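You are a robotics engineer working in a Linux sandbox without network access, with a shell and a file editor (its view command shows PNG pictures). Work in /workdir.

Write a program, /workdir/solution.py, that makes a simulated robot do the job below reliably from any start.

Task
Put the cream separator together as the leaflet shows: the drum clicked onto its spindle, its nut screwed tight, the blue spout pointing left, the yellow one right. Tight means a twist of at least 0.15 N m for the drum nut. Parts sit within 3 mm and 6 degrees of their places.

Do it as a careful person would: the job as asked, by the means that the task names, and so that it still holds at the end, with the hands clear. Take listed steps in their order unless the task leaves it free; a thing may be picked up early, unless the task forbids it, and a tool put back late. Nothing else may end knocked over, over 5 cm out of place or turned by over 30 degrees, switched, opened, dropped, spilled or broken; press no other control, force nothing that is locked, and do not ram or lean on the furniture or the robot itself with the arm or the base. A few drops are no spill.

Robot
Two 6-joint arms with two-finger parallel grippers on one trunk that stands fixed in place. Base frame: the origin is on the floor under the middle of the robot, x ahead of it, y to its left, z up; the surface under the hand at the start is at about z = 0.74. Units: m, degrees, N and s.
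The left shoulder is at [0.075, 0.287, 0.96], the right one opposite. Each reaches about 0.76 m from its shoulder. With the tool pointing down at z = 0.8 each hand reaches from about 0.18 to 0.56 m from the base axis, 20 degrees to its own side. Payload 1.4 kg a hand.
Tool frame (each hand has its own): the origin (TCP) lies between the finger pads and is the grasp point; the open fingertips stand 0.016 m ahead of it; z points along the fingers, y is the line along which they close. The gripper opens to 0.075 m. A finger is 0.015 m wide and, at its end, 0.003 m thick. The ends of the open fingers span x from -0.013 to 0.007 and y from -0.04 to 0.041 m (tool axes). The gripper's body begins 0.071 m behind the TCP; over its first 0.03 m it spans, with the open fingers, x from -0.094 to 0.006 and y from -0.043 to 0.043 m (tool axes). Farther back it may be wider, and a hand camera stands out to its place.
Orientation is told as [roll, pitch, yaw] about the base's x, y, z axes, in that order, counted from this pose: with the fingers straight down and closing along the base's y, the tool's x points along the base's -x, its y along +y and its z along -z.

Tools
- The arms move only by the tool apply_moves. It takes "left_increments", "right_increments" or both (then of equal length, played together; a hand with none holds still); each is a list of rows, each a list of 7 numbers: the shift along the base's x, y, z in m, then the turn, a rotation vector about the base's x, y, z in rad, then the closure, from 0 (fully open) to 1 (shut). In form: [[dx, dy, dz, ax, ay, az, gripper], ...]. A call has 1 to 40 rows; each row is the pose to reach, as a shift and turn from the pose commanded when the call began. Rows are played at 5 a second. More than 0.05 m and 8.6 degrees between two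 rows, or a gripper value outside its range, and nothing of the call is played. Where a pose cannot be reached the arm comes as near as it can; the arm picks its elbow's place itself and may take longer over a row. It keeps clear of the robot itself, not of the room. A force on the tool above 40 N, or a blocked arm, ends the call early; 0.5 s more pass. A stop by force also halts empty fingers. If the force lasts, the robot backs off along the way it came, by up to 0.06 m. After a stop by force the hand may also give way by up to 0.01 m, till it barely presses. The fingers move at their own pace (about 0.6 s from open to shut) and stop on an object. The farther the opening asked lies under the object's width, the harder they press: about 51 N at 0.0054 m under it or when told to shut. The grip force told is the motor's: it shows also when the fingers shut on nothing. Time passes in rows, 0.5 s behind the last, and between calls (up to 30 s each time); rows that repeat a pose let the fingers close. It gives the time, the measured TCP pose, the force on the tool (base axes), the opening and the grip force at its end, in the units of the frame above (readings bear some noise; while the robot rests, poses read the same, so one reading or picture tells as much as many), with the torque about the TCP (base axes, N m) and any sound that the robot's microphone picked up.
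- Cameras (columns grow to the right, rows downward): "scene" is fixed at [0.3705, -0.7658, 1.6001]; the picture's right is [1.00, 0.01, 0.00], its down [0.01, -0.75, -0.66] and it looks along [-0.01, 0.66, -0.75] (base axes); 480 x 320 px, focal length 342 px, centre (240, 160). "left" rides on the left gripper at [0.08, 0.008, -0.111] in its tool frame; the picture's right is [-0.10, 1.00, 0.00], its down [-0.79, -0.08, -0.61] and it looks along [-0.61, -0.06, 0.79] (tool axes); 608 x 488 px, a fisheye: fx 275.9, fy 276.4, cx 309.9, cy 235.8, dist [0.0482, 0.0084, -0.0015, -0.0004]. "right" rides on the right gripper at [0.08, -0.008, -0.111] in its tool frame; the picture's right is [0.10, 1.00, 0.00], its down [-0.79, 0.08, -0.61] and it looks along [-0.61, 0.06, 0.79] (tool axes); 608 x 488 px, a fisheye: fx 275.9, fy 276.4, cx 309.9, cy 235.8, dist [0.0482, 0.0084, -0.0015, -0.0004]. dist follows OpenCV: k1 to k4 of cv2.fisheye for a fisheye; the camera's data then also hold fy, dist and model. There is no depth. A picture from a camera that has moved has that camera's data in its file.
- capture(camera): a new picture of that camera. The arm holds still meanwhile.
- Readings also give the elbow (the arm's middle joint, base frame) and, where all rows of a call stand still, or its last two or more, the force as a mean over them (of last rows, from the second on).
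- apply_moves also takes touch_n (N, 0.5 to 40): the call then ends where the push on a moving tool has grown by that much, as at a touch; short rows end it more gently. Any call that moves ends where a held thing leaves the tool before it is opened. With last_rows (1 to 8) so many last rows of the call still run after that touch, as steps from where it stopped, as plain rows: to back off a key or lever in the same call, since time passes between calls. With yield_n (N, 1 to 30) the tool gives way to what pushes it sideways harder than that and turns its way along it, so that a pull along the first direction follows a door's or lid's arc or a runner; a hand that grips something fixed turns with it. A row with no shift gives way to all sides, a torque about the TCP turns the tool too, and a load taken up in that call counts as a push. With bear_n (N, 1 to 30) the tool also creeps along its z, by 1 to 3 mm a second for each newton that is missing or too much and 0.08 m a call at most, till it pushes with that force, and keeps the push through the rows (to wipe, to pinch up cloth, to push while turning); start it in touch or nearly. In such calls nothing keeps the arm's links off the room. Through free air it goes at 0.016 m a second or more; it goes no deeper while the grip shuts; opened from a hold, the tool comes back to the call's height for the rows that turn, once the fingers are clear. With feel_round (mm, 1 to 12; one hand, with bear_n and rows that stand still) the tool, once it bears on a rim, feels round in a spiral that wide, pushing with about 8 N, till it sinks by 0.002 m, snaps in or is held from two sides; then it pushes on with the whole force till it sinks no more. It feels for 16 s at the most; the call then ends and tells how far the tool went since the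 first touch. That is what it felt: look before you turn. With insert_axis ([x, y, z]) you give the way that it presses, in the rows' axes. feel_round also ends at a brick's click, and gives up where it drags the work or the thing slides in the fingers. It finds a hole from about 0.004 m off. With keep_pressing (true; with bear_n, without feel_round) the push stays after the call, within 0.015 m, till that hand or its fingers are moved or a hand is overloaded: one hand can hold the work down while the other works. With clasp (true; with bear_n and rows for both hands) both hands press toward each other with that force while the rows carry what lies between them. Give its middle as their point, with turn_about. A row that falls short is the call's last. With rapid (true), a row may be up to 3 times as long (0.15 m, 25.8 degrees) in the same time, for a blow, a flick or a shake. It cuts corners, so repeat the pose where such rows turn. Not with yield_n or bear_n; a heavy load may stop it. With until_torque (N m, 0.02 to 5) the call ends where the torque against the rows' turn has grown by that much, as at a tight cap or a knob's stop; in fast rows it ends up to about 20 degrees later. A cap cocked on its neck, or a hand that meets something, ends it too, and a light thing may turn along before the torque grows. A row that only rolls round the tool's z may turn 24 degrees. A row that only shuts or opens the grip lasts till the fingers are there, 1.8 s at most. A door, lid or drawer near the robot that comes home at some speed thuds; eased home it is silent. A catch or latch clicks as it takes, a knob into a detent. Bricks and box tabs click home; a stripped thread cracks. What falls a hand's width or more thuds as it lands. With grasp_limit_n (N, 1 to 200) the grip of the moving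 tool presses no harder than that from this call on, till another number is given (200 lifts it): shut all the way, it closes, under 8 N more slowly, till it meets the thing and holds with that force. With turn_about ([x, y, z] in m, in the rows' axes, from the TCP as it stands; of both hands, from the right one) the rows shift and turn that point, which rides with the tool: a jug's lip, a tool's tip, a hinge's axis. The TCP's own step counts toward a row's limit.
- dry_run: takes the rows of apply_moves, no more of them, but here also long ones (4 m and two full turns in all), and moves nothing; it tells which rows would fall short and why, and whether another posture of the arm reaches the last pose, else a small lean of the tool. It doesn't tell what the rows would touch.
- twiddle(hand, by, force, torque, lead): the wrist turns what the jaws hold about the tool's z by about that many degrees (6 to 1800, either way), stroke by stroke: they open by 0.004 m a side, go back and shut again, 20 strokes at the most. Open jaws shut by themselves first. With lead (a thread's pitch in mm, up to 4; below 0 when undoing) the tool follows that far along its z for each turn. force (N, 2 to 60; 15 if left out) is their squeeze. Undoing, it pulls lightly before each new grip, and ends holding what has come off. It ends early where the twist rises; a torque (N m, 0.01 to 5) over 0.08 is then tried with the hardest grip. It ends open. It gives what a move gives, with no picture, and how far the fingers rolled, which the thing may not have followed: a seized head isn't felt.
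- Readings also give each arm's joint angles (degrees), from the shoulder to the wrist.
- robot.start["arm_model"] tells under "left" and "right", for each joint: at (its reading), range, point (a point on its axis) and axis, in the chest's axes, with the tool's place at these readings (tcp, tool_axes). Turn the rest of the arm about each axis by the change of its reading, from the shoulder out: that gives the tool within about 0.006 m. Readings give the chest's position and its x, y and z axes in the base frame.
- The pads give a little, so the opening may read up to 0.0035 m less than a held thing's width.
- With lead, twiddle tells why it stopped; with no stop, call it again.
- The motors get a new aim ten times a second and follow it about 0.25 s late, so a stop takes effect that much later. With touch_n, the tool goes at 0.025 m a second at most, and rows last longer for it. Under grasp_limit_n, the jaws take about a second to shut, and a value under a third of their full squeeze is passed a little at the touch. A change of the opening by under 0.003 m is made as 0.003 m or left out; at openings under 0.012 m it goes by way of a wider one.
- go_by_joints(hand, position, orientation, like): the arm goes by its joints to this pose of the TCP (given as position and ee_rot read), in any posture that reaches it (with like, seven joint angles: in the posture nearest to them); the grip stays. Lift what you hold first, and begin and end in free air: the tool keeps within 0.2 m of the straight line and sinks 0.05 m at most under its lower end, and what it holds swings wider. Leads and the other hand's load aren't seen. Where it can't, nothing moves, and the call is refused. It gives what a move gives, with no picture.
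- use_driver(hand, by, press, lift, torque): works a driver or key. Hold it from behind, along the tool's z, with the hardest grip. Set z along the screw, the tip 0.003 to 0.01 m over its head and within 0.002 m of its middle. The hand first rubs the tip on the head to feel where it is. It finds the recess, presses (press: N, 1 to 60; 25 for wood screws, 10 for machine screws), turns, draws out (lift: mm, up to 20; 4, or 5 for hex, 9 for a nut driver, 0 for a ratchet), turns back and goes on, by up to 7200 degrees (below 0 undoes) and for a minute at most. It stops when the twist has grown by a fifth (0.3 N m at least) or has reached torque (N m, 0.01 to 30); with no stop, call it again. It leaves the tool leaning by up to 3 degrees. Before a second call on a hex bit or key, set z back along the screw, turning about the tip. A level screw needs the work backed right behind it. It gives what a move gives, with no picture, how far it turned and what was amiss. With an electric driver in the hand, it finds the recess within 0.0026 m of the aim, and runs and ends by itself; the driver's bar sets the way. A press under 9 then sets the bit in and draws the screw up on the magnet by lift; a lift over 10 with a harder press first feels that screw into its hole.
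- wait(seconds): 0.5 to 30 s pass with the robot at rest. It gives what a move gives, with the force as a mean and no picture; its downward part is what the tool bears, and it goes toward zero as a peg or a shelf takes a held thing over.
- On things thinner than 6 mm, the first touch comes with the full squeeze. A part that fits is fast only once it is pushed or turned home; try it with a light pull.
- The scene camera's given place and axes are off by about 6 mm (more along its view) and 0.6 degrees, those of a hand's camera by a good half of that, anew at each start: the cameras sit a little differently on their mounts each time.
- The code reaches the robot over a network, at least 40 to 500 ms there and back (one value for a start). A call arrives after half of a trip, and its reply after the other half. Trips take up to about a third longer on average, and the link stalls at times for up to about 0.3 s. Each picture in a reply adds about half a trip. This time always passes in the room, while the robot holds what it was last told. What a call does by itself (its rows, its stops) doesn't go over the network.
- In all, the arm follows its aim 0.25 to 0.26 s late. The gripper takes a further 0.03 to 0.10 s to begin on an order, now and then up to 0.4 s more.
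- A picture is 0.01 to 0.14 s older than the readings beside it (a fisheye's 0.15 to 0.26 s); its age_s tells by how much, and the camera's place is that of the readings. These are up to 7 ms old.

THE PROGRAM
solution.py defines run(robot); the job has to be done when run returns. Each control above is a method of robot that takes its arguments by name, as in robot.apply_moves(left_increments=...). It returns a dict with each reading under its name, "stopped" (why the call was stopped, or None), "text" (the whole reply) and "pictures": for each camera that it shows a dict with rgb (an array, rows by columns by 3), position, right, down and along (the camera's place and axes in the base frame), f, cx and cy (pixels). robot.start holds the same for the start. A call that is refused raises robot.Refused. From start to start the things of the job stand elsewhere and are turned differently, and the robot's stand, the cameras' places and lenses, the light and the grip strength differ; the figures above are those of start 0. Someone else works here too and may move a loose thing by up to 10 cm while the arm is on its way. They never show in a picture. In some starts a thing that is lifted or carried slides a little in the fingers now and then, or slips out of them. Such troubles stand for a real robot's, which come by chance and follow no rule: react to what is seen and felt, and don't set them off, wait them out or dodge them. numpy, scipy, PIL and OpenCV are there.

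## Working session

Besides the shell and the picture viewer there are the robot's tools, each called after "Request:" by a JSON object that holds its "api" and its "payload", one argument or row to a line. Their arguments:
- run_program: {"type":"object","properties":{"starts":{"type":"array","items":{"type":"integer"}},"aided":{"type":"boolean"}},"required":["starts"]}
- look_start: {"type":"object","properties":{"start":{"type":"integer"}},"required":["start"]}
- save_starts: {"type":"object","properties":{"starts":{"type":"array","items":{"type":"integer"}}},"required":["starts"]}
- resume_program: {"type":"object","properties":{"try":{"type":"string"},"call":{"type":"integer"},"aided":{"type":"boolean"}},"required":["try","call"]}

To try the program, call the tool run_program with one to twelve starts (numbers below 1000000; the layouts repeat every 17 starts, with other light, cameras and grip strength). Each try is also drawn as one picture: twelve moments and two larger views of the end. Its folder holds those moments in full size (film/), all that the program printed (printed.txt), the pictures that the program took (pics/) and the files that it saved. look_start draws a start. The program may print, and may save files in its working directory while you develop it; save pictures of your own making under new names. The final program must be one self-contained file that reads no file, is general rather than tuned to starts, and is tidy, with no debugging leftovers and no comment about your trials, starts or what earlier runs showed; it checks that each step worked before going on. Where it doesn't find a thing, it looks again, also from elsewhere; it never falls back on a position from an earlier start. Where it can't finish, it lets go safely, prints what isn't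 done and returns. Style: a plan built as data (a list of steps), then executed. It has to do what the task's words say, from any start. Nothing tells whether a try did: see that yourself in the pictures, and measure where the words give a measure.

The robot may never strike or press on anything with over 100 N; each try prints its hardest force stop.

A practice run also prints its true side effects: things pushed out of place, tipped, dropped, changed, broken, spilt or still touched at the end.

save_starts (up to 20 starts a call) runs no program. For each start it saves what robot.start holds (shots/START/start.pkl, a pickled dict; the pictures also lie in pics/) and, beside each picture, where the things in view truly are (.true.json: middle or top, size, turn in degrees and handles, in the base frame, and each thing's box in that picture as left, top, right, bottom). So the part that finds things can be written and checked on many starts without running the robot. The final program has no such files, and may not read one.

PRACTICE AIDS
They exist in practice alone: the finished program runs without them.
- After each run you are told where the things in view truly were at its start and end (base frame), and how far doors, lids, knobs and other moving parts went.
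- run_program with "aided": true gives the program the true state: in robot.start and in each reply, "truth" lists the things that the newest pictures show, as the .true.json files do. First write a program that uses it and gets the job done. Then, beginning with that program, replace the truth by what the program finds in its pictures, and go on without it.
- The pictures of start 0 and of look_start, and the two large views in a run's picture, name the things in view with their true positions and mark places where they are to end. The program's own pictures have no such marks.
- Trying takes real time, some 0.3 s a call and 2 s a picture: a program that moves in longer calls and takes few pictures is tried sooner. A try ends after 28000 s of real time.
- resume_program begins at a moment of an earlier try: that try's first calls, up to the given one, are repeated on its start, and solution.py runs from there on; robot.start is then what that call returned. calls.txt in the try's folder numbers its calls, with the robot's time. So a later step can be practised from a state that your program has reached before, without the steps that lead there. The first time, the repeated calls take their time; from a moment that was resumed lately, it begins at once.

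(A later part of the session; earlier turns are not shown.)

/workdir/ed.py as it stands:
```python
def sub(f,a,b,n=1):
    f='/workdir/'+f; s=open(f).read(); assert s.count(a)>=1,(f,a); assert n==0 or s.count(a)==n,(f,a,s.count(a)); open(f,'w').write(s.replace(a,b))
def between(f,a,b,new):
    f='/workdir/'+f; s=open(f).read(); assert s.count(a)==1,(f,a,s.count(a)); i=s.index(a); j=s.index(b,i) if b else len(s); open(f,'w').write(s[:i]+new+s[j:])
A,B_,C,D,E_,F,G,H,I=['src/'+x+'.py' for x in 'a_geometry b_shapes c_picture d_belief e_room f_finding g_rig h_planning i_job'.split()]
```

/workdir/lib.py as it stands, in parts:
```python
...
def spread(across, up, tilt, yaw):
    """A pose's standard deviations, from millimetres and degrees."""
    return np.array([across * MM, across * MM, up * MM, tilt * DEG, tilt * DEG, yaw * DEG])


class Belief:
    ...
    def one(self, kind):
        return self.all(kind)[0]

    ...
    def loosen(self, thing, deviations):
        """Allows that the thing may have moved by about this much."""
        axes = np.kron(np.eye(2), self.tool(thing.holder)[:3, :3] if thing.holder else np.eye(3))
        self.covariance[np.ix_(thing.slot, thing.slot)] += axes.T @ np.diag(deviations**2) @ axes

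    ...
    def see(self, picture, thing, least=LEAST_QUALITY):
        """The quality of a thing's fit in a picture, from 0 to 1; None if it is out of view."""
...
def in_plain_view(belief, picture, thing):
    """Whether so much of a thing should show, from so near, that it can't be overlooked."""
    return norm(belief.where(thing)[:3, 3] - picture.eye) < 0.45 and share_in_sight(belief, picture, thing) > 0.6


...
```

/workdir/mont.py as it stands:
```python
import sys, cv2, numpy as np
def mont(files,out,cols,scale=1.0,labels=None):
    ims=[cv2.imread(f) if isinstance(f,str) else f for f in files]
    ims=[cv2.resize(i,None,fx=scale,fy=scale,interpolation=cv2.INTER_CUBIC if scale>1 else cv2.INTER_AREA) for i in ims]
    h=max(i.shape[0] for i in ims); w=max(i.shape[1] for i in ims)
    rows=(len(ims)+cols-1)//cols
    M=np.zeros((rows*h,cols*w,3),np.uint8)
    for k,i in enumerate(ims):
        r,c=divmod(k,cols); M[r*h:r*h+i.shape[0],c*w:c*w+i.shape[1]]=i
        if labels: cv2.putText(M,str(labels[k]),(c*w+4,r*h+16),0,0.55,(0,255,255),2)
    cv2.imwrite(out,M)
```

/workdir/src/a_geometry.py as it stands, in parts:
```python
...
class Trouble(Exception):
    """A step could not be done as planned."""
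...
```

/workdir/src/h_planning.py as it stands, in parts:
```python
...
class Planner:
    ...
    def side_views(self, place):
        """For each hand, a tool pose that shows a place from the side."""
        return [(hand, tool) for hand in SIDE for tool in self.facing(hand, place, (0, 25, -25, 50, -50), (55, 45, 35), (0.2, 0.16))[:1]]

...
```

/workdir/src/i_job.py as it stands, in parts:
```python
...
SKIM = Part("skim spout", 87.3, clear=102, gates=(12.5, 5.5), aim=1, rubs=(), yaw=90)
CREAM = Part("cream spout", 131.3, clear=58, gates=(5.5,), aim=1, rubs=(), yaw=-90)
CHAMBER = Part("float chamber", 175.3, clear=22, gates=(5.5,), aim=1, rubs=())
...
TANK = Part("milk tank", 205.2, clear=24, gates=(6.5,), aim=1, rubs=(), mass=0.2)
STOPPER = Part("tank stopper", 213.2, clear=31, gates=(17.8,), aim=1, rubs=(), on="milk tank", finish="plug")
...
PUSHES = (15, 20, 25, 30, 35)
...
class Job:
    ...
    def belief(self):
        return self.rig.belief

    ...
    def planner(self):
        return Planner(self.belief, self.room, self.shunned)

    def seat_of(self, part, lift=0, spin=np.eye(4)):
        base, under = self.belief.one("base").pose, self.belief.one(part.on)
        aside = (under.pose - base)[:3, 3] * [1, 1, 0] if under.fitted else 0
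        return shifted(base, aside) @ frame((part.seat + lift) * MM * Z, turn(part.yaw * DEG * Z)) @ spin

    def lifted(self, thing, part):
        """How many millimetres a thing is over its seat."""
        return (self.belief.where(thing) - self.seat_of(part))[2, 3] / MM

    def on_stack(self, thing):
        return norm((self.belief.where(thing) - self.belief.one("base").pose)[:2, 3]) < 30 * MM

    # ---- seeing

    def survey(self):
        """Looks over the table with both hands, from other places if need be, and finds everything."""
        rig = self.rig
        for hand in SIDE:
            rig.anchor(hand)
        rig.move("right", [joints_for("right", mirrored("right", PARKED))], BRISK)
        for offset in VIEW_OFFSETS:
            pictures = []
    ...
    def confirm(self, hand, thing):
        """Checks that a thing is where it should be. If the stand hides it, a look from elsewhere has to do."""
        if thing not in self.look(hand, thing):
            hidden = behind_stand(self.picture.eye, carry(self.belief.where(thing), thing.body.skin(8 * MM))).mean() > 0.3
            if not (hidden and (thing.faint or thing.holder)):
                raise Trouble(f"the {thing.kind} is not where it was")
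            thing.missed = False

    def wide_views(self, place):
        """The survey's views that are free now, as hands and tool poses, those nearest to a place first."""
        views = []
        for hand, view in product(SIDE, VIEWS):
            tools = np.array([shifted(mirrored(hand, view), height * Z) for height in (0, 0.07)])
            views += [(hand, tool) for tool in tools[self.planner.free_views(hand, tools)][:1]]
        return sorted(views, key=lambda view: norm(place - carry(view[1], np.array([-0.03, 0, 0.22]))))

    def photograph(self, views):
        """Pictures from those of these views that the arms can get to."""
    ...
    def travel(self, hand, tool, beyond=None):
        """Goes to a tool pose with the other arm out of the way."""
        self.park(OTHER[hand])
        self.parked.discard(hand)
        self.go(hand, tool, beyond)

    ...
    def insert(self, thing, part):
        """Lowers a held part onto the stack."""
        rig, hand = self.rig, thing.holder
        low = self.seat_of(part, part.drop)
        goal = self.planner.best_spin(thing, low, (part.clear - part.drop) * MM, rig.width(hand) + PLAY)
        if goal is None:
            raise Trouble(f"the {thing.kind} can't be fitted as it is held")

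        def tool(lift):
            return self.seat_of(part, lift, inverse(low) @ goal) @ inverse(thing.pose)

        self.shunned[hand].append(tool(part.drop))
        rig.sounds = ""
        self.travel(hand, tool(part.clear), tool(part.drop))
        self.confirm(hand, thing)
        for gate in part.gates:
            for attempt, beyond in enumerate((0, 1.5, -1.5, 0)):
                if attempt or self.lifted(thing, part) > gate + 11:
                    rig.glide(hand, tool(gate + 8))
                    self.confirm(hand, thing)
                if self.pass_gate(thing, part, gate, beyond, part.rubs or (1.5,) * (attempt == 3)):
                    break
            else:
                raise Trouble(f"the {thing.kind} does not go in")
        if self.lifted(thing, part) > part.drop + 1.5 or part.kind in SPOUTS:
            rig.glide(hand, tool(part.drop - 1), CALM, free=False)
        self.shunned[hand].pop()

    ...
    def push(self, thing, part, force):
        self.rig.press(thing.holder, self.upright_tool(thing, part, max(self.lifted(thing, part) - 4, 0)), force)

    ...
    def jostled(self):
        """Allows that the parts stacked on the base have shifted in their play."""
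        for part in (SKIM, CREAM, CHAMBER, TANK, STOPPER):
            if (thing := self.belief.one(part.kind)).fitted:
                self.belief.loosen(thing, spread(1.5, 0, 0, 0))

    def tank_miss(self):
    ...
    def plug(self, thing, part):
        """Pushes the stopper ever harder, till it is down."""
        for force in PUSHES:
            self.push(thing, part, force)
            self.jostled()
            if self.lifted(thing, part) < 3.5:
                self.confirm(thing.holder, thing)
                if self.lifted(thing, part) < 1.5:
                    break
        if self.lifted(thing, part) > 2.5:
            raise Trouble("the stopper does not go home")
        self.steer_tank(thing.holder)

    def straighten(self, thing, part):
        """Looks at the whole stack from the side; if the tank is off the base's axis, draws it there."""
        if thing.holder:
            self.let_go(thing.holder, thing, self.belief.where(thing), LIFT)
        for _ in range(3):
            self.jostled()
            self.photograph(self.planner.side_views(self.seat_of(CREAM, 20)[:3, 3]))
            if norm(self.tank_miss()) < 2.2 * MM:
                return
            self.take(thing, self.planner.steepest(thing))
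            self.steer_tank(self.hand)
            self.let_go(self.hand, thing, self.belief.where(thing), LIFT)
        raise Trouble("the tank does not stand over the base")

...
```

```bash
cd /workdir && awk '/CHECKPOINT 20 /,/CHECKPOINT 22 /' runs/050_start43/trace.txt | cut -c1-170; echo;  awk '/CHECKPOINT 21 /,/CHECKPOINT 22 /' runs/054_start43/trace.txt | cut -c1-170; ls -d runs/05[1-3]*
```

```text
[554 1212] CHECKPOINT 20 call 554
[554 1212] TAKE milk tank left cost0.8 w3.5 tilt30 h86 [582.7 378.7 826.3] [-8.4 46.  77.9 26.2 90.6  0.7] 
[560 1227] look l tank.77 | tank [244.2 319.3   0.2] tilt[ 0.1 -0.2] yaw-1
[562 1230] look l tank.74 | tank [244.1 319.1   0.2] tilt[ 0.1 -0.2] yaw-1
[566 1237]   grip 0->3.0 57.8N
[568 1240] look l tank.70 | tank [233.5 317.7  35.9] tilt[1.6 0.4] yaw-2
[570 1246]   move 35.0 err [ 0.7  0.7 -1.8] [  0.9   2.3 225.6] tilt[-0.4 -0.9] yaw-50 F [-1.4  0.4 -3.8]
[571 1246] look l base.60 tank.67 | tank [  1.5   2.4 225.9] tilt[-0.4 -0.8] yaw-50
[572 1249]   move 12.0 err [ 1.7  0.5 -1. ] [  2.    1.6 217. ] tilt[-0.6 -0.7] yaw-50 F [ 0.4  0.5 -2.2]
[573 1249] look l base.63 tank.65 | tank [  2.2   1.8 217. ] tilt[-0.6 -0.7] yaw-50
[574 1251]   move 4.0 err [1.1 1.3 0.2] [  2.2   1.8 217.2] tilt[-0.5 -0.6] yaw-50 F [ 2.  -0.8 -1.7]
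[575 1252]   move 4.0 err [1.2 1.3 0.1] [  2.    1.6 217.5] tilt[-0.4 -0.5] yaw-50 F [-0.1 -0.7 -3.6]
[576 1254]   move 4.0 err [1.1 1.  0.2] [  1.8   1.2 217.6] tilt[-0.4 -0.4] yaw-50 F [ 0.9 -0.7 -2.9]
[577 1256]   move 4.0 err [0.  0.6 1.7] [  1.9   1.6 206.5] tilt[ 0.9 -1.4] yaw-50 F [-3.1  2.7 -6.2]
[580 1260] look l base.56 tank.71 | tank [  0.8   0.5 205. ] tilt[0.  0.1] yaw-50
[581 1260] TRUTH [('milk tank', [0.356, -0.019, 0.995], -28.0, 0, [0.945, 1.045])]
[581 1260] CHECKPOINT 21 call 581
[581 1260] TAKE tank stopper right cost0.5 w21.2 tilt40 h112 [ 400.1 -427.7  864.5] [-20.6   3.7 135.6   0.6  89.8  -0.3] 
[587 1274] look r stop.60 | stop [  51.8 -408.    11.6] tilt[-0.1  0. ] yaw-1
[589 1277] look r stop.64 | stop [  52.  -407.8   11.6] tilt[-0.1  0. ] yaw-1
[593 1284]   grip 0->20.7 57.7N
[595 1287] look r stop.76 | stop [  51.6 -408.4   58.6] tilt[-0.1  0.5] yaw-1
[597 1296]   move 35.0 err [-1.1 -2.2  0.9] [ -0.9  -2.4 244.8] tilt[0.4 0.4] yaw60 F [-0.9 -0.3 -0.3]
[598 1296] look r stop.65 | stop [ -2.9  -2.9 244.8] tilt[1.6 0.7] yaw60
[599 1298]   move 12.0 err [ 0.7 -0.2  0.7] [  1.4   0.2 239.6] tilt[ 0.1 -0. ] yaw60 F [2.2 1.9 1.4]
[600 1298] look r stop.65 | stop [  2.1   1.2 239.8] tilt[-0.3 -0.6] yaw60
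[601 1300]   move 4.0 err [1.1 0.4 0.4] [  2.1   1.1 239.7] tilt[-0.3 -0.6] yaw60 F [-0.1 -0.3  0.1]
[602 1301]   move 4.0 err [1.2 0.5 0.5] [  2.1   1.1 239.7] tilt[-0.3 -0.6] yaw60 F [ 1.1  0.6 -0.4]
[603 1303]   move 4.0 err [1.1 0.6 0.5] [  2.    1.3 239.7] tilt[-0.3 -0.6] yaw60 F [ 0.3 -0.5 -1.2]
[604 1305]   move 4.0 err [-0.3  0.4  2.2] [  2.5   2.3 225.5] tilt[1.1 0.8] yaw60 F [ 1.1 -0.2  1.1]
[605 1308]   move 12.0 err [-1.4 -0.1 -0.1] [ -0.9   0.2 211.9] tilt[0.1 0.2] yaw60 F [1.7 1.9 1.7]
[606 1311]   push 15 [ -4.3  -3.7 209.4] tilt[0.8 0.8] yaw60
[607 1315]   push 20 [ -5.   -5.  208.3] tilt[1. 1.] yaw60
[608 1319]   push 25 [ -7.2  -6.9 207. ] tilt[1.2 1.2] yaw60
[609 1324]   push 30 [-11.9  -8.8 205.7] tilt[1.8 1.6] yaw60
[610 1330]   push 35 [-10.6  -7.6 205.2] tilt[1.8 1.5] yaw60
[611 1330] look r stop.56 | stop [ -9.3  -7.5 205.1] tilt[0.8 1.2] yaw59
[612 1332]   move 4.0 err [-7.7 -5.1  2. ] [ -8.9  -6.  205.6] tilt[0.9 0.9] yaw59 F [-2.6 -1.1  2.6]
[613 1335]   move 4.0 err [-11.7  -7.4   3.5] [ -8.   -3.5 206.8] tilt[1.5 1. ] yaw59 F [-3.  -1.7  3.6]
[614 1337]   move 4.0 err [-14.7  -8.3   5. ] [ -6.2  -2.1 208.3] tilt[2.  1.1] yaw60 F [-2.4 -1.9  6.8]
[615 1340]   move 4.0 err [-14.7  -8.    5.9] [ -3.3  -1.  209.2] tilt[2. 1.] yaw59 F [-1.6 -0.7  6.4]
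[617 1344] NOTE heard: thud
[618 1344] TRUTH []
[618 1344] CHECKPOINT 22 call 618

[602 1308] CHECKPOINT 21 call 602
[602 1308] TAKE tank stopper right cost0.5 w21.2 tilt40 h112 [ 400.2 -429.5  864.5] [-20.9   3.9 135.4   0.6  89.7  -0.6] 
[609 1325] look r stop.72  | stop [  51.3 -408.2   11.6] tilt[-0.   0.1] yaw-0
[611 1328] look r stop.84  | stop [  51.5 -408.1   11.6] tilt[-0.1  0.1] yaw-0
[614 1333]   grip 0->20.7 57.5N
[616 1336] look r stop.73  | stop [  50.6 -407.    56.8] tilt[-0.1 -0.1] yaw-0
[619 1346]   move 35.0 err [0.5 0.5 1.4] [  1.9   1.2 245.7] tilt[-0.3 -0.3] yaw60 F [-0.3 -0.9  0. ]
[620 1346] look r stop.89  | stop [  1.9   1.3 246. ] tilt[-0.7 -0.7] yaw60
[621 1348]   move 12.0 err [ 0.2  0.6 -2.3] [  0.9   0.2 236.5] tilt[0.1 0. ] yaw60 F [ 0.1 -0.2 -0.8]
[622 1348] look r stop.86  | stop [  0.9   0.2 236.6] tilt[0.1 0.1] yaw60
[623 1351]   move 4.0 err [-0.  -0.4  2.3] [  1.7   0.  225.8] tilt[1.3 1.2] yaw60 F [-0.5 -0.8 -0.9]
[624 1353]   move 12.0 err [-0.5 -0.2 10.7] [  2.    0.8 223.6] tilt[-0.9 -0.9] yaw60 F [ 0.1 -0.5  4.9]
[625 1356]   push 15 [  1.1   0.5 213.5] tilt[0.3 0.2] yaw60
[626 1356] look r stop.82  | stop [  1.    0.3 213.5] tilt[0.4 0.4] yaw60
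[627 1358]   move 4.0 err [1.1 0.  1.2] [  1.5  -0.3 213.7] tilt[-0.1 -0.1] yaw60 F [ 0.6 -0.1  0.3]
[630 1362] TRUTH [('tank stopper', [0.356, -0.02, 1.015], -31.0, 1, [0.953, 1.076])]
[630 1362] CHECKPOINT 22 call 630
runs/051_start43
runs/052_start46
runs/053_start46
```

```bash
cd /workdir && cat runs/051_start43/trace.txt | cut -c1-220 | head -60; tail -20 runs/051_start43/solution.py; python3 sh.py 050_start43 589 595 600 611
```

```text
def run(robot):
    r=robot.capture(camera='scene')
    print([(t['name'],t['centre'],t['tilt']) for t in r['truth'] if t['centre'][2]>0.8])cat: runs/051_start43/trace.txt: No such file or directory
```

View /workdir/v/a.png

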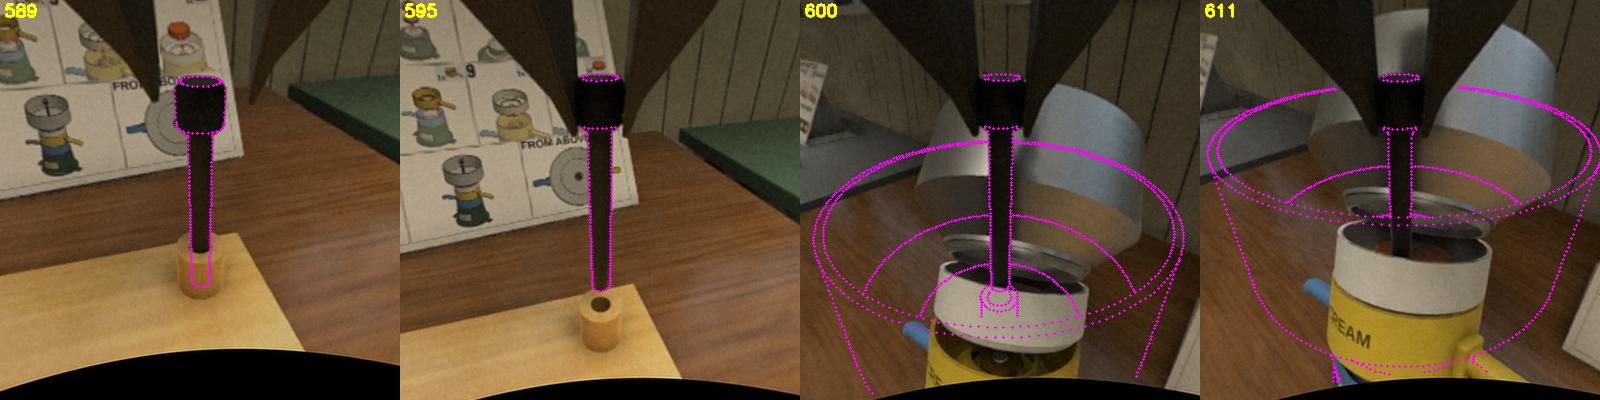

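```bash
cd /workdir && python3 - <<'E'
from ed import *
sub(I,'''        """Pushes the stopper ever harder, till it is down."""
        for force in PUSHES:
            self.push(thing, part, force)
''','''        """Pushes the stopper ever harder, till it is down; one that is all but down gets one push more."""
        for force in PUSHES:
            before = self.lifted(thing, part)
            self.push(thing, part, force)
''')
sub(I,'''                if self.lifted(thing, part) < 1.5:
                    break
''','''                if self.lifted(thing, part) < 0.8 or before < 2:
                    break
''')
sub(I,'''        for part in (SKIM, CREAM, CHAMBER, TANK, STOPPER):
            if (thing := self.belief.one(part.kind)).fitted:
                self.belief.loosen(thing, spread(1.5, 0, 0, 0))
''','''        for thing in self.stacked():
            self.belief.loosen(thing, spread(1.5, 0, 0, 0))
''')
sub(I,'''    # ---- seeing
''','''    def stacked(self):
        """The fitted parts that make the outside of the separator; they lie loose on each other."""
        things = [self.belief.one(part.kind) for part in (SKIM, CREAM, CHAMBER, TANK, STOPPER)]
        return [thing for thing in things if thing.fitted]

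    # ---- seeing
''')
sub(I,'''    def wide_views(self, place):''','''    def check_stack(self):
        """Checks in the last picture that the stacked parts are still there."""
        def gone(thing):
            return in_plain_view(self.belief, self.picture, thing) and (self.belief.see(self.picture, thing, np.inf) or 0) < 0.2

        for thing in filter(gone, self.stacked()):
            self.jostled()
            if gone(thing):
                raise Trouble(f"the {thing.kind} has left its place")

    def wide_views(self, place):''')
sub(I,'''        self.travel(hand, tool(part.clear), tool(part.drop))
        self.confirm(hand, thing)
''','''        self.travel(hand, tool(part.clear), tool(part.drop))
        self.confirm(hand, thing)
        self.check_stack()
''')
sub(I,'''            self.photograph(self.planner.side_views(self.seat_of(CREAM, 20)[:3, 3]))
''','''            self.photograph(self.planner.side_views(self.seat_of(CREAM, 20)[:3, 3]))
            self.check_stack()
''')
E
cat src/a_geometry.py src/c_picture.py
```

```text
"""Assembles the cream separator.

The two hand cameras fit the outlines of the parts. One Kalman filter holds the places of the
parts together with the errors of the arms, so every picture also improves the arms' aim. The job
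is a list of steps; each is planned against a collision model, carried out, and then checked.
"""
from contextlib import suppress
from copy import deepcopy
from dataclasses import dataclass, replace
from functools import lru_cache
from itertools import chain, product

import cv2
import numpy as np
from scipy.spatial.transform import Rotation

MM = 0.001
DEG = np.pi / 180
X, Y, Z = np.eye(3)
TABLE = 0.74
STAND_EDGE = np.array([0.164, 0, 0.86])
STAND_THICKNESS = 0.06
SIDE = {"left": 1, "right": -1}
OTHER = {"left": "right", "right": "left"}
RANDOM = np.random.default_rng(0)


class Trouble(Exception):
    """A step could not be done as planned."""


# ---------------------------------------------------------------- frames


def norm(v):
    return np.sqrt(np.sum(np.square(v), axis=-1))


def unit(v):
    return v / np.maximum(norm(v), 1e-12)[..., None]


def turn(vector):
    return cv2.Rodrigues(np.array(vector, float))[0]


def turn_vector(rotation):
    return Rotation.from_matrix(rotation).as_rotvec()


def turn_onto(a, b):
    """The least rotation that takes direction a to direction b."""
    axis = np.cross(a, b)
    if norm(axis) < 1e-9:
        return np.eye(3) if a @ b > 0 else turn(np.pi * unit(np.cross(a, X + Y / 3)))
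    return turn(unit(axis) * np.arctan2(norm(axis), a @ b))


def angle_between(a, b):
    return np.arctan2(norm(np.cross(a, b)), a @ b)


def wrap(angle):
    return (angle + np.pi) % (2 * np.pi) - np.pi


def frame(position=(0, 0, 0), rotation=np.eye(3)):
    pose = np.eye(4)
    pose[:3, :3], pose[:3, 3] = rotation, position
    return pose


def inverse(pose):
    return frame(-pose[:3, 3] @ pose[:3, :3], pose[:3, :3].T)


def carry(pose, points):
    return points @ pose[:3, :3].T + pose[:3, 3]


def shifted(pose, shift):
    return frame(pose[:3, 3] + shift, pose[:3, :3])


def nudged(pose, twist, centre):
    """The pose shifted by twist[:3] and turned about centre by twist[3:]."""
    rotation = turn(twist[3:])
    return frame(centre + twist[:3] + rotation @ (pose[:3, 3] - centre), rotation @ pose[:3, :3])


def difference(to, start):
    return np.r_[to[:3, 3] - start[:3, 3], turn_vector(to[:3, :3] @ start[:3, :3].T)]


def blend(start, to, share):
    return nudged(start, share * difference(to, start), start[:3, 3])


def twists(centre, axes=np.eye(3)):
    """Shifts along the axes and turns about them through centre, as twists at the origin."""
    return np.block([[axes, np.cross(centre, axes.T).T], [np.zeros((3, 3)), axes]])


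def heading(vector):
    return np.arctan2(vector[1], vector[0])


# ---------------------------------------------------------------- the arms' geometry

DOWN = np.diag([-1.0, 1.0, -1.0])
JOINT_LOW = np.array([-140, -60, 25, -88, 2, -118]) * DEG
JOINT_HIGH = np.array([110, 118, 160, 88, 178, 118]) * DEG
WRIST_TO_TOOL = np.array([0.044, 0, 0.1663])
OPEN = 0.075


def shoulder(hand):
    return np.array([0.06, 0.3 * SIDE[hand], 0.96])


def pointing(yaw, pitch, roll=0.0):
    """The tool turned to yaw, its fingers leaning forward from straight down by pitch."""
    return turn(yaw * Z) @ turn(-pitch * Y) @ turn(roll * X) @ DOWN


def about(axis, angles):
    """Rotations about a coordinate axis, one for each angle."""
    i, j = (axis + 1) % 3, (axis + 2) % 3
    rotation = np.zeros(np.shape(angles) + (3, 3))
    rotation[..., axis, axis] = 1
    rotation[..., i, i] = rotation[..., j, j] = np.cos(angles)
    rotation[..., j, i] = np.sin(angles)
    rotation[..., i, j] = -np.sin(angles)
    return rotation


def linkage(hand, joints):
    """Tool poses, points on the joint axes and the axes, for any array of postures."""
    s = SIDE[hand]
    links = [((0, 0, 0), 2, -s, 0), ((0.02, 0, 0), 1, 1, 0), ((0, 0, 0.264), 1, 1, 0),
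             ((-0.06, 0, 0.245), 1, 1, 0), ((0, 0, 0.074), 0, -s, np.pi / 2), ((0, 0, 0), 2, -s, 0)]
    point, rotation, points, axes = shoulder(hand), about(2, 0 * joints[..., 0]), [], []
    for i, (offset, axis, sense, zero) in enumerate(links):
        point = point + rotation @ offset
        points.append(point)
        axes.append(sense * rotation[..., axis])
        rotation = rotation @ about(axis, sense * (joints[..., i] - zero))
    tool = np.zeros(joints.shape[:-1] + (4, 4))
    tool[..., :3, :3], tool[..., :3, 3], tool[..., 3, 3] = rotation, point + rotation @ WRIST_TO_TOOL, 1
    return tool, np.stack(points, -2), np.stack(axes, -2)


def tool_at(hand, joints):
    return linkage(hand, joints)[0]


def joints_for(hand, tool):
    """The elbow-up posture for any array of tool poses; beyond reach the elbow is straight."""
    s, rotation = SIDE[hand], tool[..., :3, :3]
    wrist = tool[..., :3, 3] - rotation @ WRIST_TO_TOOL - shoulder(hand)
    yaw = np.arctan2(wrist[..., 1], wrist[..., 0])
    local = about(2, -yaw) @ rotation
    pitch = np.arctan2(local[..., 0, 2], local[..., 2, 2]) % (2 * np.pi)
    lean = -np.arcsin(np.clip(local[..., 1, 2], -1, 1))
    local = about(0, -lean) @ about(1, -pitch) @ local
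    roll = np.arctan2(local[..., 1, 0], local[..., 0, 0])
    out = norm(wrist[..., :2]) - 0.02 - 0.074 * np.sin(pitch)
    up = wrist[..., 2] - 0.074 * np.cos(pitch)
    upper, lower = 0.264, np.hypot(0.245, 0.06)
    bend = np.arccos(np.clip((out**2 + up**2 - upper**2 - lower**2) / (2 * upper * lower), -1, 1))
    lift = np.arctan2(out, up) - np.arctan2(lower * np.sin(bend), upper + lower * np.cos(bend))
    elbow = bend + np.arctan2(0.06, 0.245)
    return np.stack([-s * yaw, lift, elbow, pitch - lift - elbow, np.pi / 2 - s * lean, -s * roll], -1)


def point_slopes(hand, joints, point):
    """How a point that rides with the tool moves with each joint."""
    _, points, axes = linkage(hand, joints)
    return np.cross(axes, point - points).T


def joint_room(joints):
    return np.minimum(joints - JOINT_LOW, JOINT_HIGH - joints).min(-1)


def weight_torques(tool, points, axes):
    """The torque that the arm's own weight puts on each joint."""
    middles = [(points[1] + points[2]) / 2, (points[2] + points[3]) / 2, points[3], points[4],
               points[4] + 0.07 * tool[:3, 2]]
    masses = np.triu(np.tile([0, 1.2, 0.9, 0.4, 0.4, 0.6], (6, 1)))[:, 1:]
    levers = np.einsum("jm,jmk->jk", masses, np.array(middles)[None] - points[:, None])
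    return np.sum(axes * np.cross(levers, -9.81 * Z), axis=1)


# ---------------------------------------------------------------- pictures

DIRECTIONS = 8

# Hues as log(red / green) and log(blue / green) against the table's wood, and their widths.
HUES = {"green": (-0.85, 0.2, 0.25, 0.16), "blue": (-0.75, 0.72, 0.25, 0.2), "yellow": (-0.11, -0.75, 0.13, 0.32),
        "red": (0.75, 0.1, 0.3, 0.25), "orange": (0.24, -0.38, 0.13, 0.25), "brass": (-0.1, -0.6, 0.14, 0.28),
        "grey": (-0.31, 0.38, 0.11, 0.17), "black": (-0.13, 0.14, 0.2, 0.25)}
TABLE_TOP = np.stack(np.meshgrid(np.arange(0.3, 0.68, 0.012), np.arange(-0.55, 0.6, 0.012), [TABLE]), -1).reshape(-1, 3)


def smooth(image, sigma):
    return cv2.GaussianBlur(image, (0, 0), sigma)


def behind_stand(eye, points, margin=4 * MM):
    """Which points the robot's own stand hides from an eye: the rays to them cross its top or its underside."""
    rays = points - eye
    shares = (STAND_EDGE[2] - np.array([0, STAND_THICKNESS]) - eye[..., 2:]) / (rays[..., 2:] + 1e-12)
    return np.any((shares > 0) & (shares < 0.99) & (eye[..., :1] + shares * rays[..., :1] < STAND_EDGE[0] + margin), axis=-1)


class Picture:
    """A hand camera's picture, with the readings of both arms at its moment."""

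    def __init__(self, data, hand, readings):
        self.hand, self.readings = hand, readings
        self.rgb = np.asarray(data["rgb"])[:400]
        self.focal = np.array([data["f"], data["fy"]])
        self.centre = np.array([data["cx"], data["cy"]]) - 0.5
        self.bend = np.r_[np.array(data["dist"])[::-1], 1]
        self.tone = smooth(np.sqrt(self.rgb.astype(np.float32) + 8), 0.6)
        self.size = np.array(self.rgb.shape[1::-1])
        self.pose = self.clear = None
        self.maps = {}

    def aim(self, pose, mount):
        """Takes the camera's pose, and masks the lens's rim and the gripper."""
        self.pose = pose
        clear = np.zeros(self.rgb.shape[:2], np.uint8)
        cv2.circle(clear, tuple(self.centre.astype(int).tolist()), 312, 1, -1)
        clear[:4] = clear[:, :4] = clear[:, -4:] = clear[-35:] = 0
        width = self.readings[self.hand].width
        for block in [PALM] + [f for wedge in FINGER_WEDGES for f in both_fingers(wedge, width)]:
            pixels = self.lens(carry(inverse(mount), solid(block, (4, 4, 4))))
            hull = cv2.convexHull(np.rint(pixels).astype(np.int32))
            cv2.fillConvexPoly(clear, hull, 0)
            cv2.polylines(clear, [hull], True, 0, 6)
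        self.clear = clear > 0

    def lens(self, points):
        off_axis = np.maximum(np.hypot(points[..., 0], points[..., 1]), 1e-9)
        angle = np.minimum(np.arctan2(off_axis, points[..., 2]), 1.6)
        scale = angle * np.polyval(self.bend, angle * angle) / off_axis
        return points[..., :2] * scale[..., None] * self.focal + self.centre

    @property
    def eye(self):
        return self.pose[:3, 3]

    def project(self, points):
        return self.lens((points - self.eye) @ self.pose[:3, :3])

    def cells(self, pixels):
        cells = np.clip(pixels + 0.5, 0, self.size - 1).astype(np.int32)
        return cells[..., 1], cells[..., 0]

    def shows(self, points):
        return self.clear[self.cells(self.project(points))] & ~behind_stand(self.eye, points)

    def linear(self, points, tangents, centre):
        """Pixels of edge points, the edges' normals, and how the pixels follow a twist about centre."""
        pixels = self.project(points)
        slope = (self.project(points[:, None] + 1e-5 * np.eye(3)) - pixels[:, None]).transpose(0, 2, 1) / 1e-5
        along = unit(np.einsum("nij,nj->ni", slope, tangents))
        follow = np.concatenate([slope, np.cross((points - centre)[:, None], slope)], axis=2)
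        return pixels, along[:, ::-1] * [1, -1], follow

    def edge_map(self, blur):
        """Edge strength from 0 to 1 for each direction of the normal, spread over blur pixels."""
        if blur not in self.maps:
            gx, gy = (cv2.Sobel(self.tone, -1, *d, ksize=3) / 8 for d in ((1, 0), (0, 1)))
            xx, xy, yy = ((a * b).sum(2) for a, b in ((gx, gx), (gx, gy), (gy, gy)))
            size = np.sqrt(xx + yy) + 1e-6
            ridge = np.clip(size / smooth(size, 1.5) - 0.7, 0, 0.5) * 2
            strength = ridge * size**2 / (size**2 + 0.3**2)
            layers = []
            for angle in np.arange(DIRECTIONS) * np.pi / DIRECTIONS:
                c, s = float(np.cos(angle)), float(np.sin(angle))
                layer = strength * ((c * c * xx + 2 * c * s * xy + s * s * yy) / size**2) ** 6
                layers.append(np.minimum(smooth(layer, blur) * max(1, blur), 1) * 255)
            self.maps[blur] = np.array(layers, np.uint8)
        return self.maps[blur]

    def wood(self):
        """The table's colour, where enough of it shows."""
        colours = self.rgb[self.cells(self.project(TABLE_TOP[self.shows(TABLE_TOP)]))].astype(float) + 6
        brown = (colours[:, 0] > 1.1 * colours[:, 1]) & (colours[:, 1] > colours[:, 2])
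        return np.median(colours[brown], 0) if brown.sum() > 150 else None

    def hue_score(self, pixels, hue, wood):
        """From 0 to 1, how much the pixels have this hue; "pale" is all that isn't "brown" as wood is."""
        if hue not in self.maps:
            shade = np.log((smooth(self.rgb.astype(np.float32), 0.8) + 6) / wood.astype(np.float32))
            tint = shade[..., ::2] - shade[..., 1:2]
            if hue in ("pale", "brown"):
                score = (tint @ [-1, 0.5] > 0.28) == (hue == "pale")
            else:
                score = np.exp(-0.5 * np.sum(((tint - HUES[hue][:2]) / HUES[hue][2:]) ** 2, axis=2))
            if hue == "black":
                score *= np.clip(-3 * shade[..., 1] - 0.9, 0, 1)
            self.maps[hue] = (255 * score).astype(np.uint8)
        return self.maps[hue][self.cells(pixels)] * np.float32(1 / 255)

    def edge_score(self, pixels, normals, blur):
        layer = np.rint(np.arctan2(normals[..., 1], normals[..., 0]) * DIRECTIONS / np.pi).astype(int) % DIRECTIONS
        return self.edge_map(blur)[(layer, *self.cells(pixels))] * np.float32(1 / 255)

    def match(self, pixels, normals, within):
        """How far along each normal the nearest clear edge lies, and how far to trust it."""
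        steps = np.arange(-2 * within - 3, 2 * within + 4) * 0.5
        lines = (pixels[:, None] + steps[:, None] * normals[:, None]).astype(np.float32)
        along = (normals[:, None, ::-1] * [1, -1]).astype(np.float32)
        tone = sum(cv2.remap(self.tone, lines + k * along, None, cv2.INTER_LINEAR) for k in (-1, 0, 1)) / 3
        rise, steps = norm(tone[:, 2:] - tone[:, :-2]), steps[2:-2]
        before, here, after = rise[:, :-2], rise[:, 1:-1], rise[:, 2:]
        merit = ((here >= before) & (here > after) & (np.abs(steps) <= within)) * np.sqrt(np.maximum(here - 0.12, 0))
        merit = merit * np.exp(-0.5 * (steps / (0.6 * within)) ** 2)
        best = np.arange(len(pixels)), merit.argmax(1)
        a, b, c = before[best], here[best], after[best]
        offset = steps[best[1]] + 0.25 * (c - a) / np.maximum(2 * b - a - c, 1e-6)
        found = merit[best] > 0
        return offset * found, found * b * b / (b * b + 0.3**2)


def root(covariance):
    values, vectors = np.linalg.eigh(covariance)
    return vectors * np.sqrt(np.maximum(values, 0))


def search_outline(picture, points, tangents, centre, covariance):
    """The twist that lays an outline best onto the picture's edges, within its uncertainty."""
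    few = slice(None, None, max(1, len(points) // 90))
    pixels, normals, follow = picture.linear(points[few], tangents[few], centre)
    scale = root(covariance)
    follow = follow @ scale
    spreads, axes = np.linalg.eigh(np.einsum("nij,nik->jk", follow, follow) / len(pixels))
    spreads = np.sqrt(np.maximum(spreads, 1e-12))
    if spreads[-1] < 0.9:
        return np.zeros(6)
    tries = 1.3 * RANDOM.normal(size=(int(np.clip(150 * spreads[-1] * spreads[-2] ** 0.5, 400, 6000)), 6))
    tries[0] = 0
    for blur, jitter in [(4, 3), (4, 2), (2, 2), (2, 1.2), (1, 1), (1, 0.6), (1, 0.4)]:
        if blur > 1 and blur > spreads[-1] / 1.5:
            continue
        places = pixels + (tries @ follow.reshape(-1, 6).T).reshape(len(tries), -1, 2)
        merit = picture.edge_score(places, normals, blur).mean(1) - 0.003 * np.sum(tries**2, axis=1)
        best = tries[np.argsort(-merit)[:8 * blur + 4]]
        step = RANDOM.normal(size=(len(best) * 30, 6)) * np.minimum(jitter / spreads, 0.4)
        tries = np.vstack([best, np.repeat(best, 30, 0) + step @ axes.T])
    return scale @ best[0]


@dataclass
class Sighting:
    """What one picture tells of a thing's pose: information about a twist from the expected one."""

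    information: np.ndarray
    pull: np.ndarray
    quality: float
    surprise: float
    count: int


def fit_outline(picture, outline, centre, covariance):
    """Fits an outline, a function of the twist from its expected pose; None if too little shows."""
    points, tangents = outline(np.zeros(6))
    if len(points) < 14:
        return None
    twist = search_outline(picture, points, tangents, centre, covariance)
    for within in (3, 2, 1.5, 1.5):
        points, tangents = outline(twist)
        if len(points) < 14:
            return None
        pixels, normals, follow = picture.linear(points, tangents, centre + twist[:3])
        offset, trust = picture.match(pixels, normals, within)
        slope = np.einsum("ni,nij->nj", normals, follow)
        weight = trust / (1 + (offset / (0.3 * within)) ** 2) / 0.5**2
        information = slope.T @ (slope * weight[:, None])
        pull = slope.T @ (weight * offset) + information @ twist
        twist = covariance @ np.linalg.solve(np.eye(6) + information @ covariance, pull)
    distance = norm(centre - picture.eye)
    sight = unit(centre - picture.eye)
    wobble = np.diag([(0.0006 * distance) ** 2] * 3 + [(0.25 * DEG) ** 2] * 3)
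    wobble[:3, :3] += (0.003 * distance) ** 2 * np.outer(sight, sight)
    soften = np.linalg.inv(np.eye(6) + information @ wobble)
    information, pull = soften @ information, soften @ pull
    weighed = np.linalg.solve(np.eye(6) + information @ covariance, pull)
    quality = np.mean(trust * np.exp(-0.5 * (offset / 0.6) ** 2))
    return Sighting(information, pull, quality, np.sqrt(abs(weighed @ covariance @ weighed)), len(points))
```

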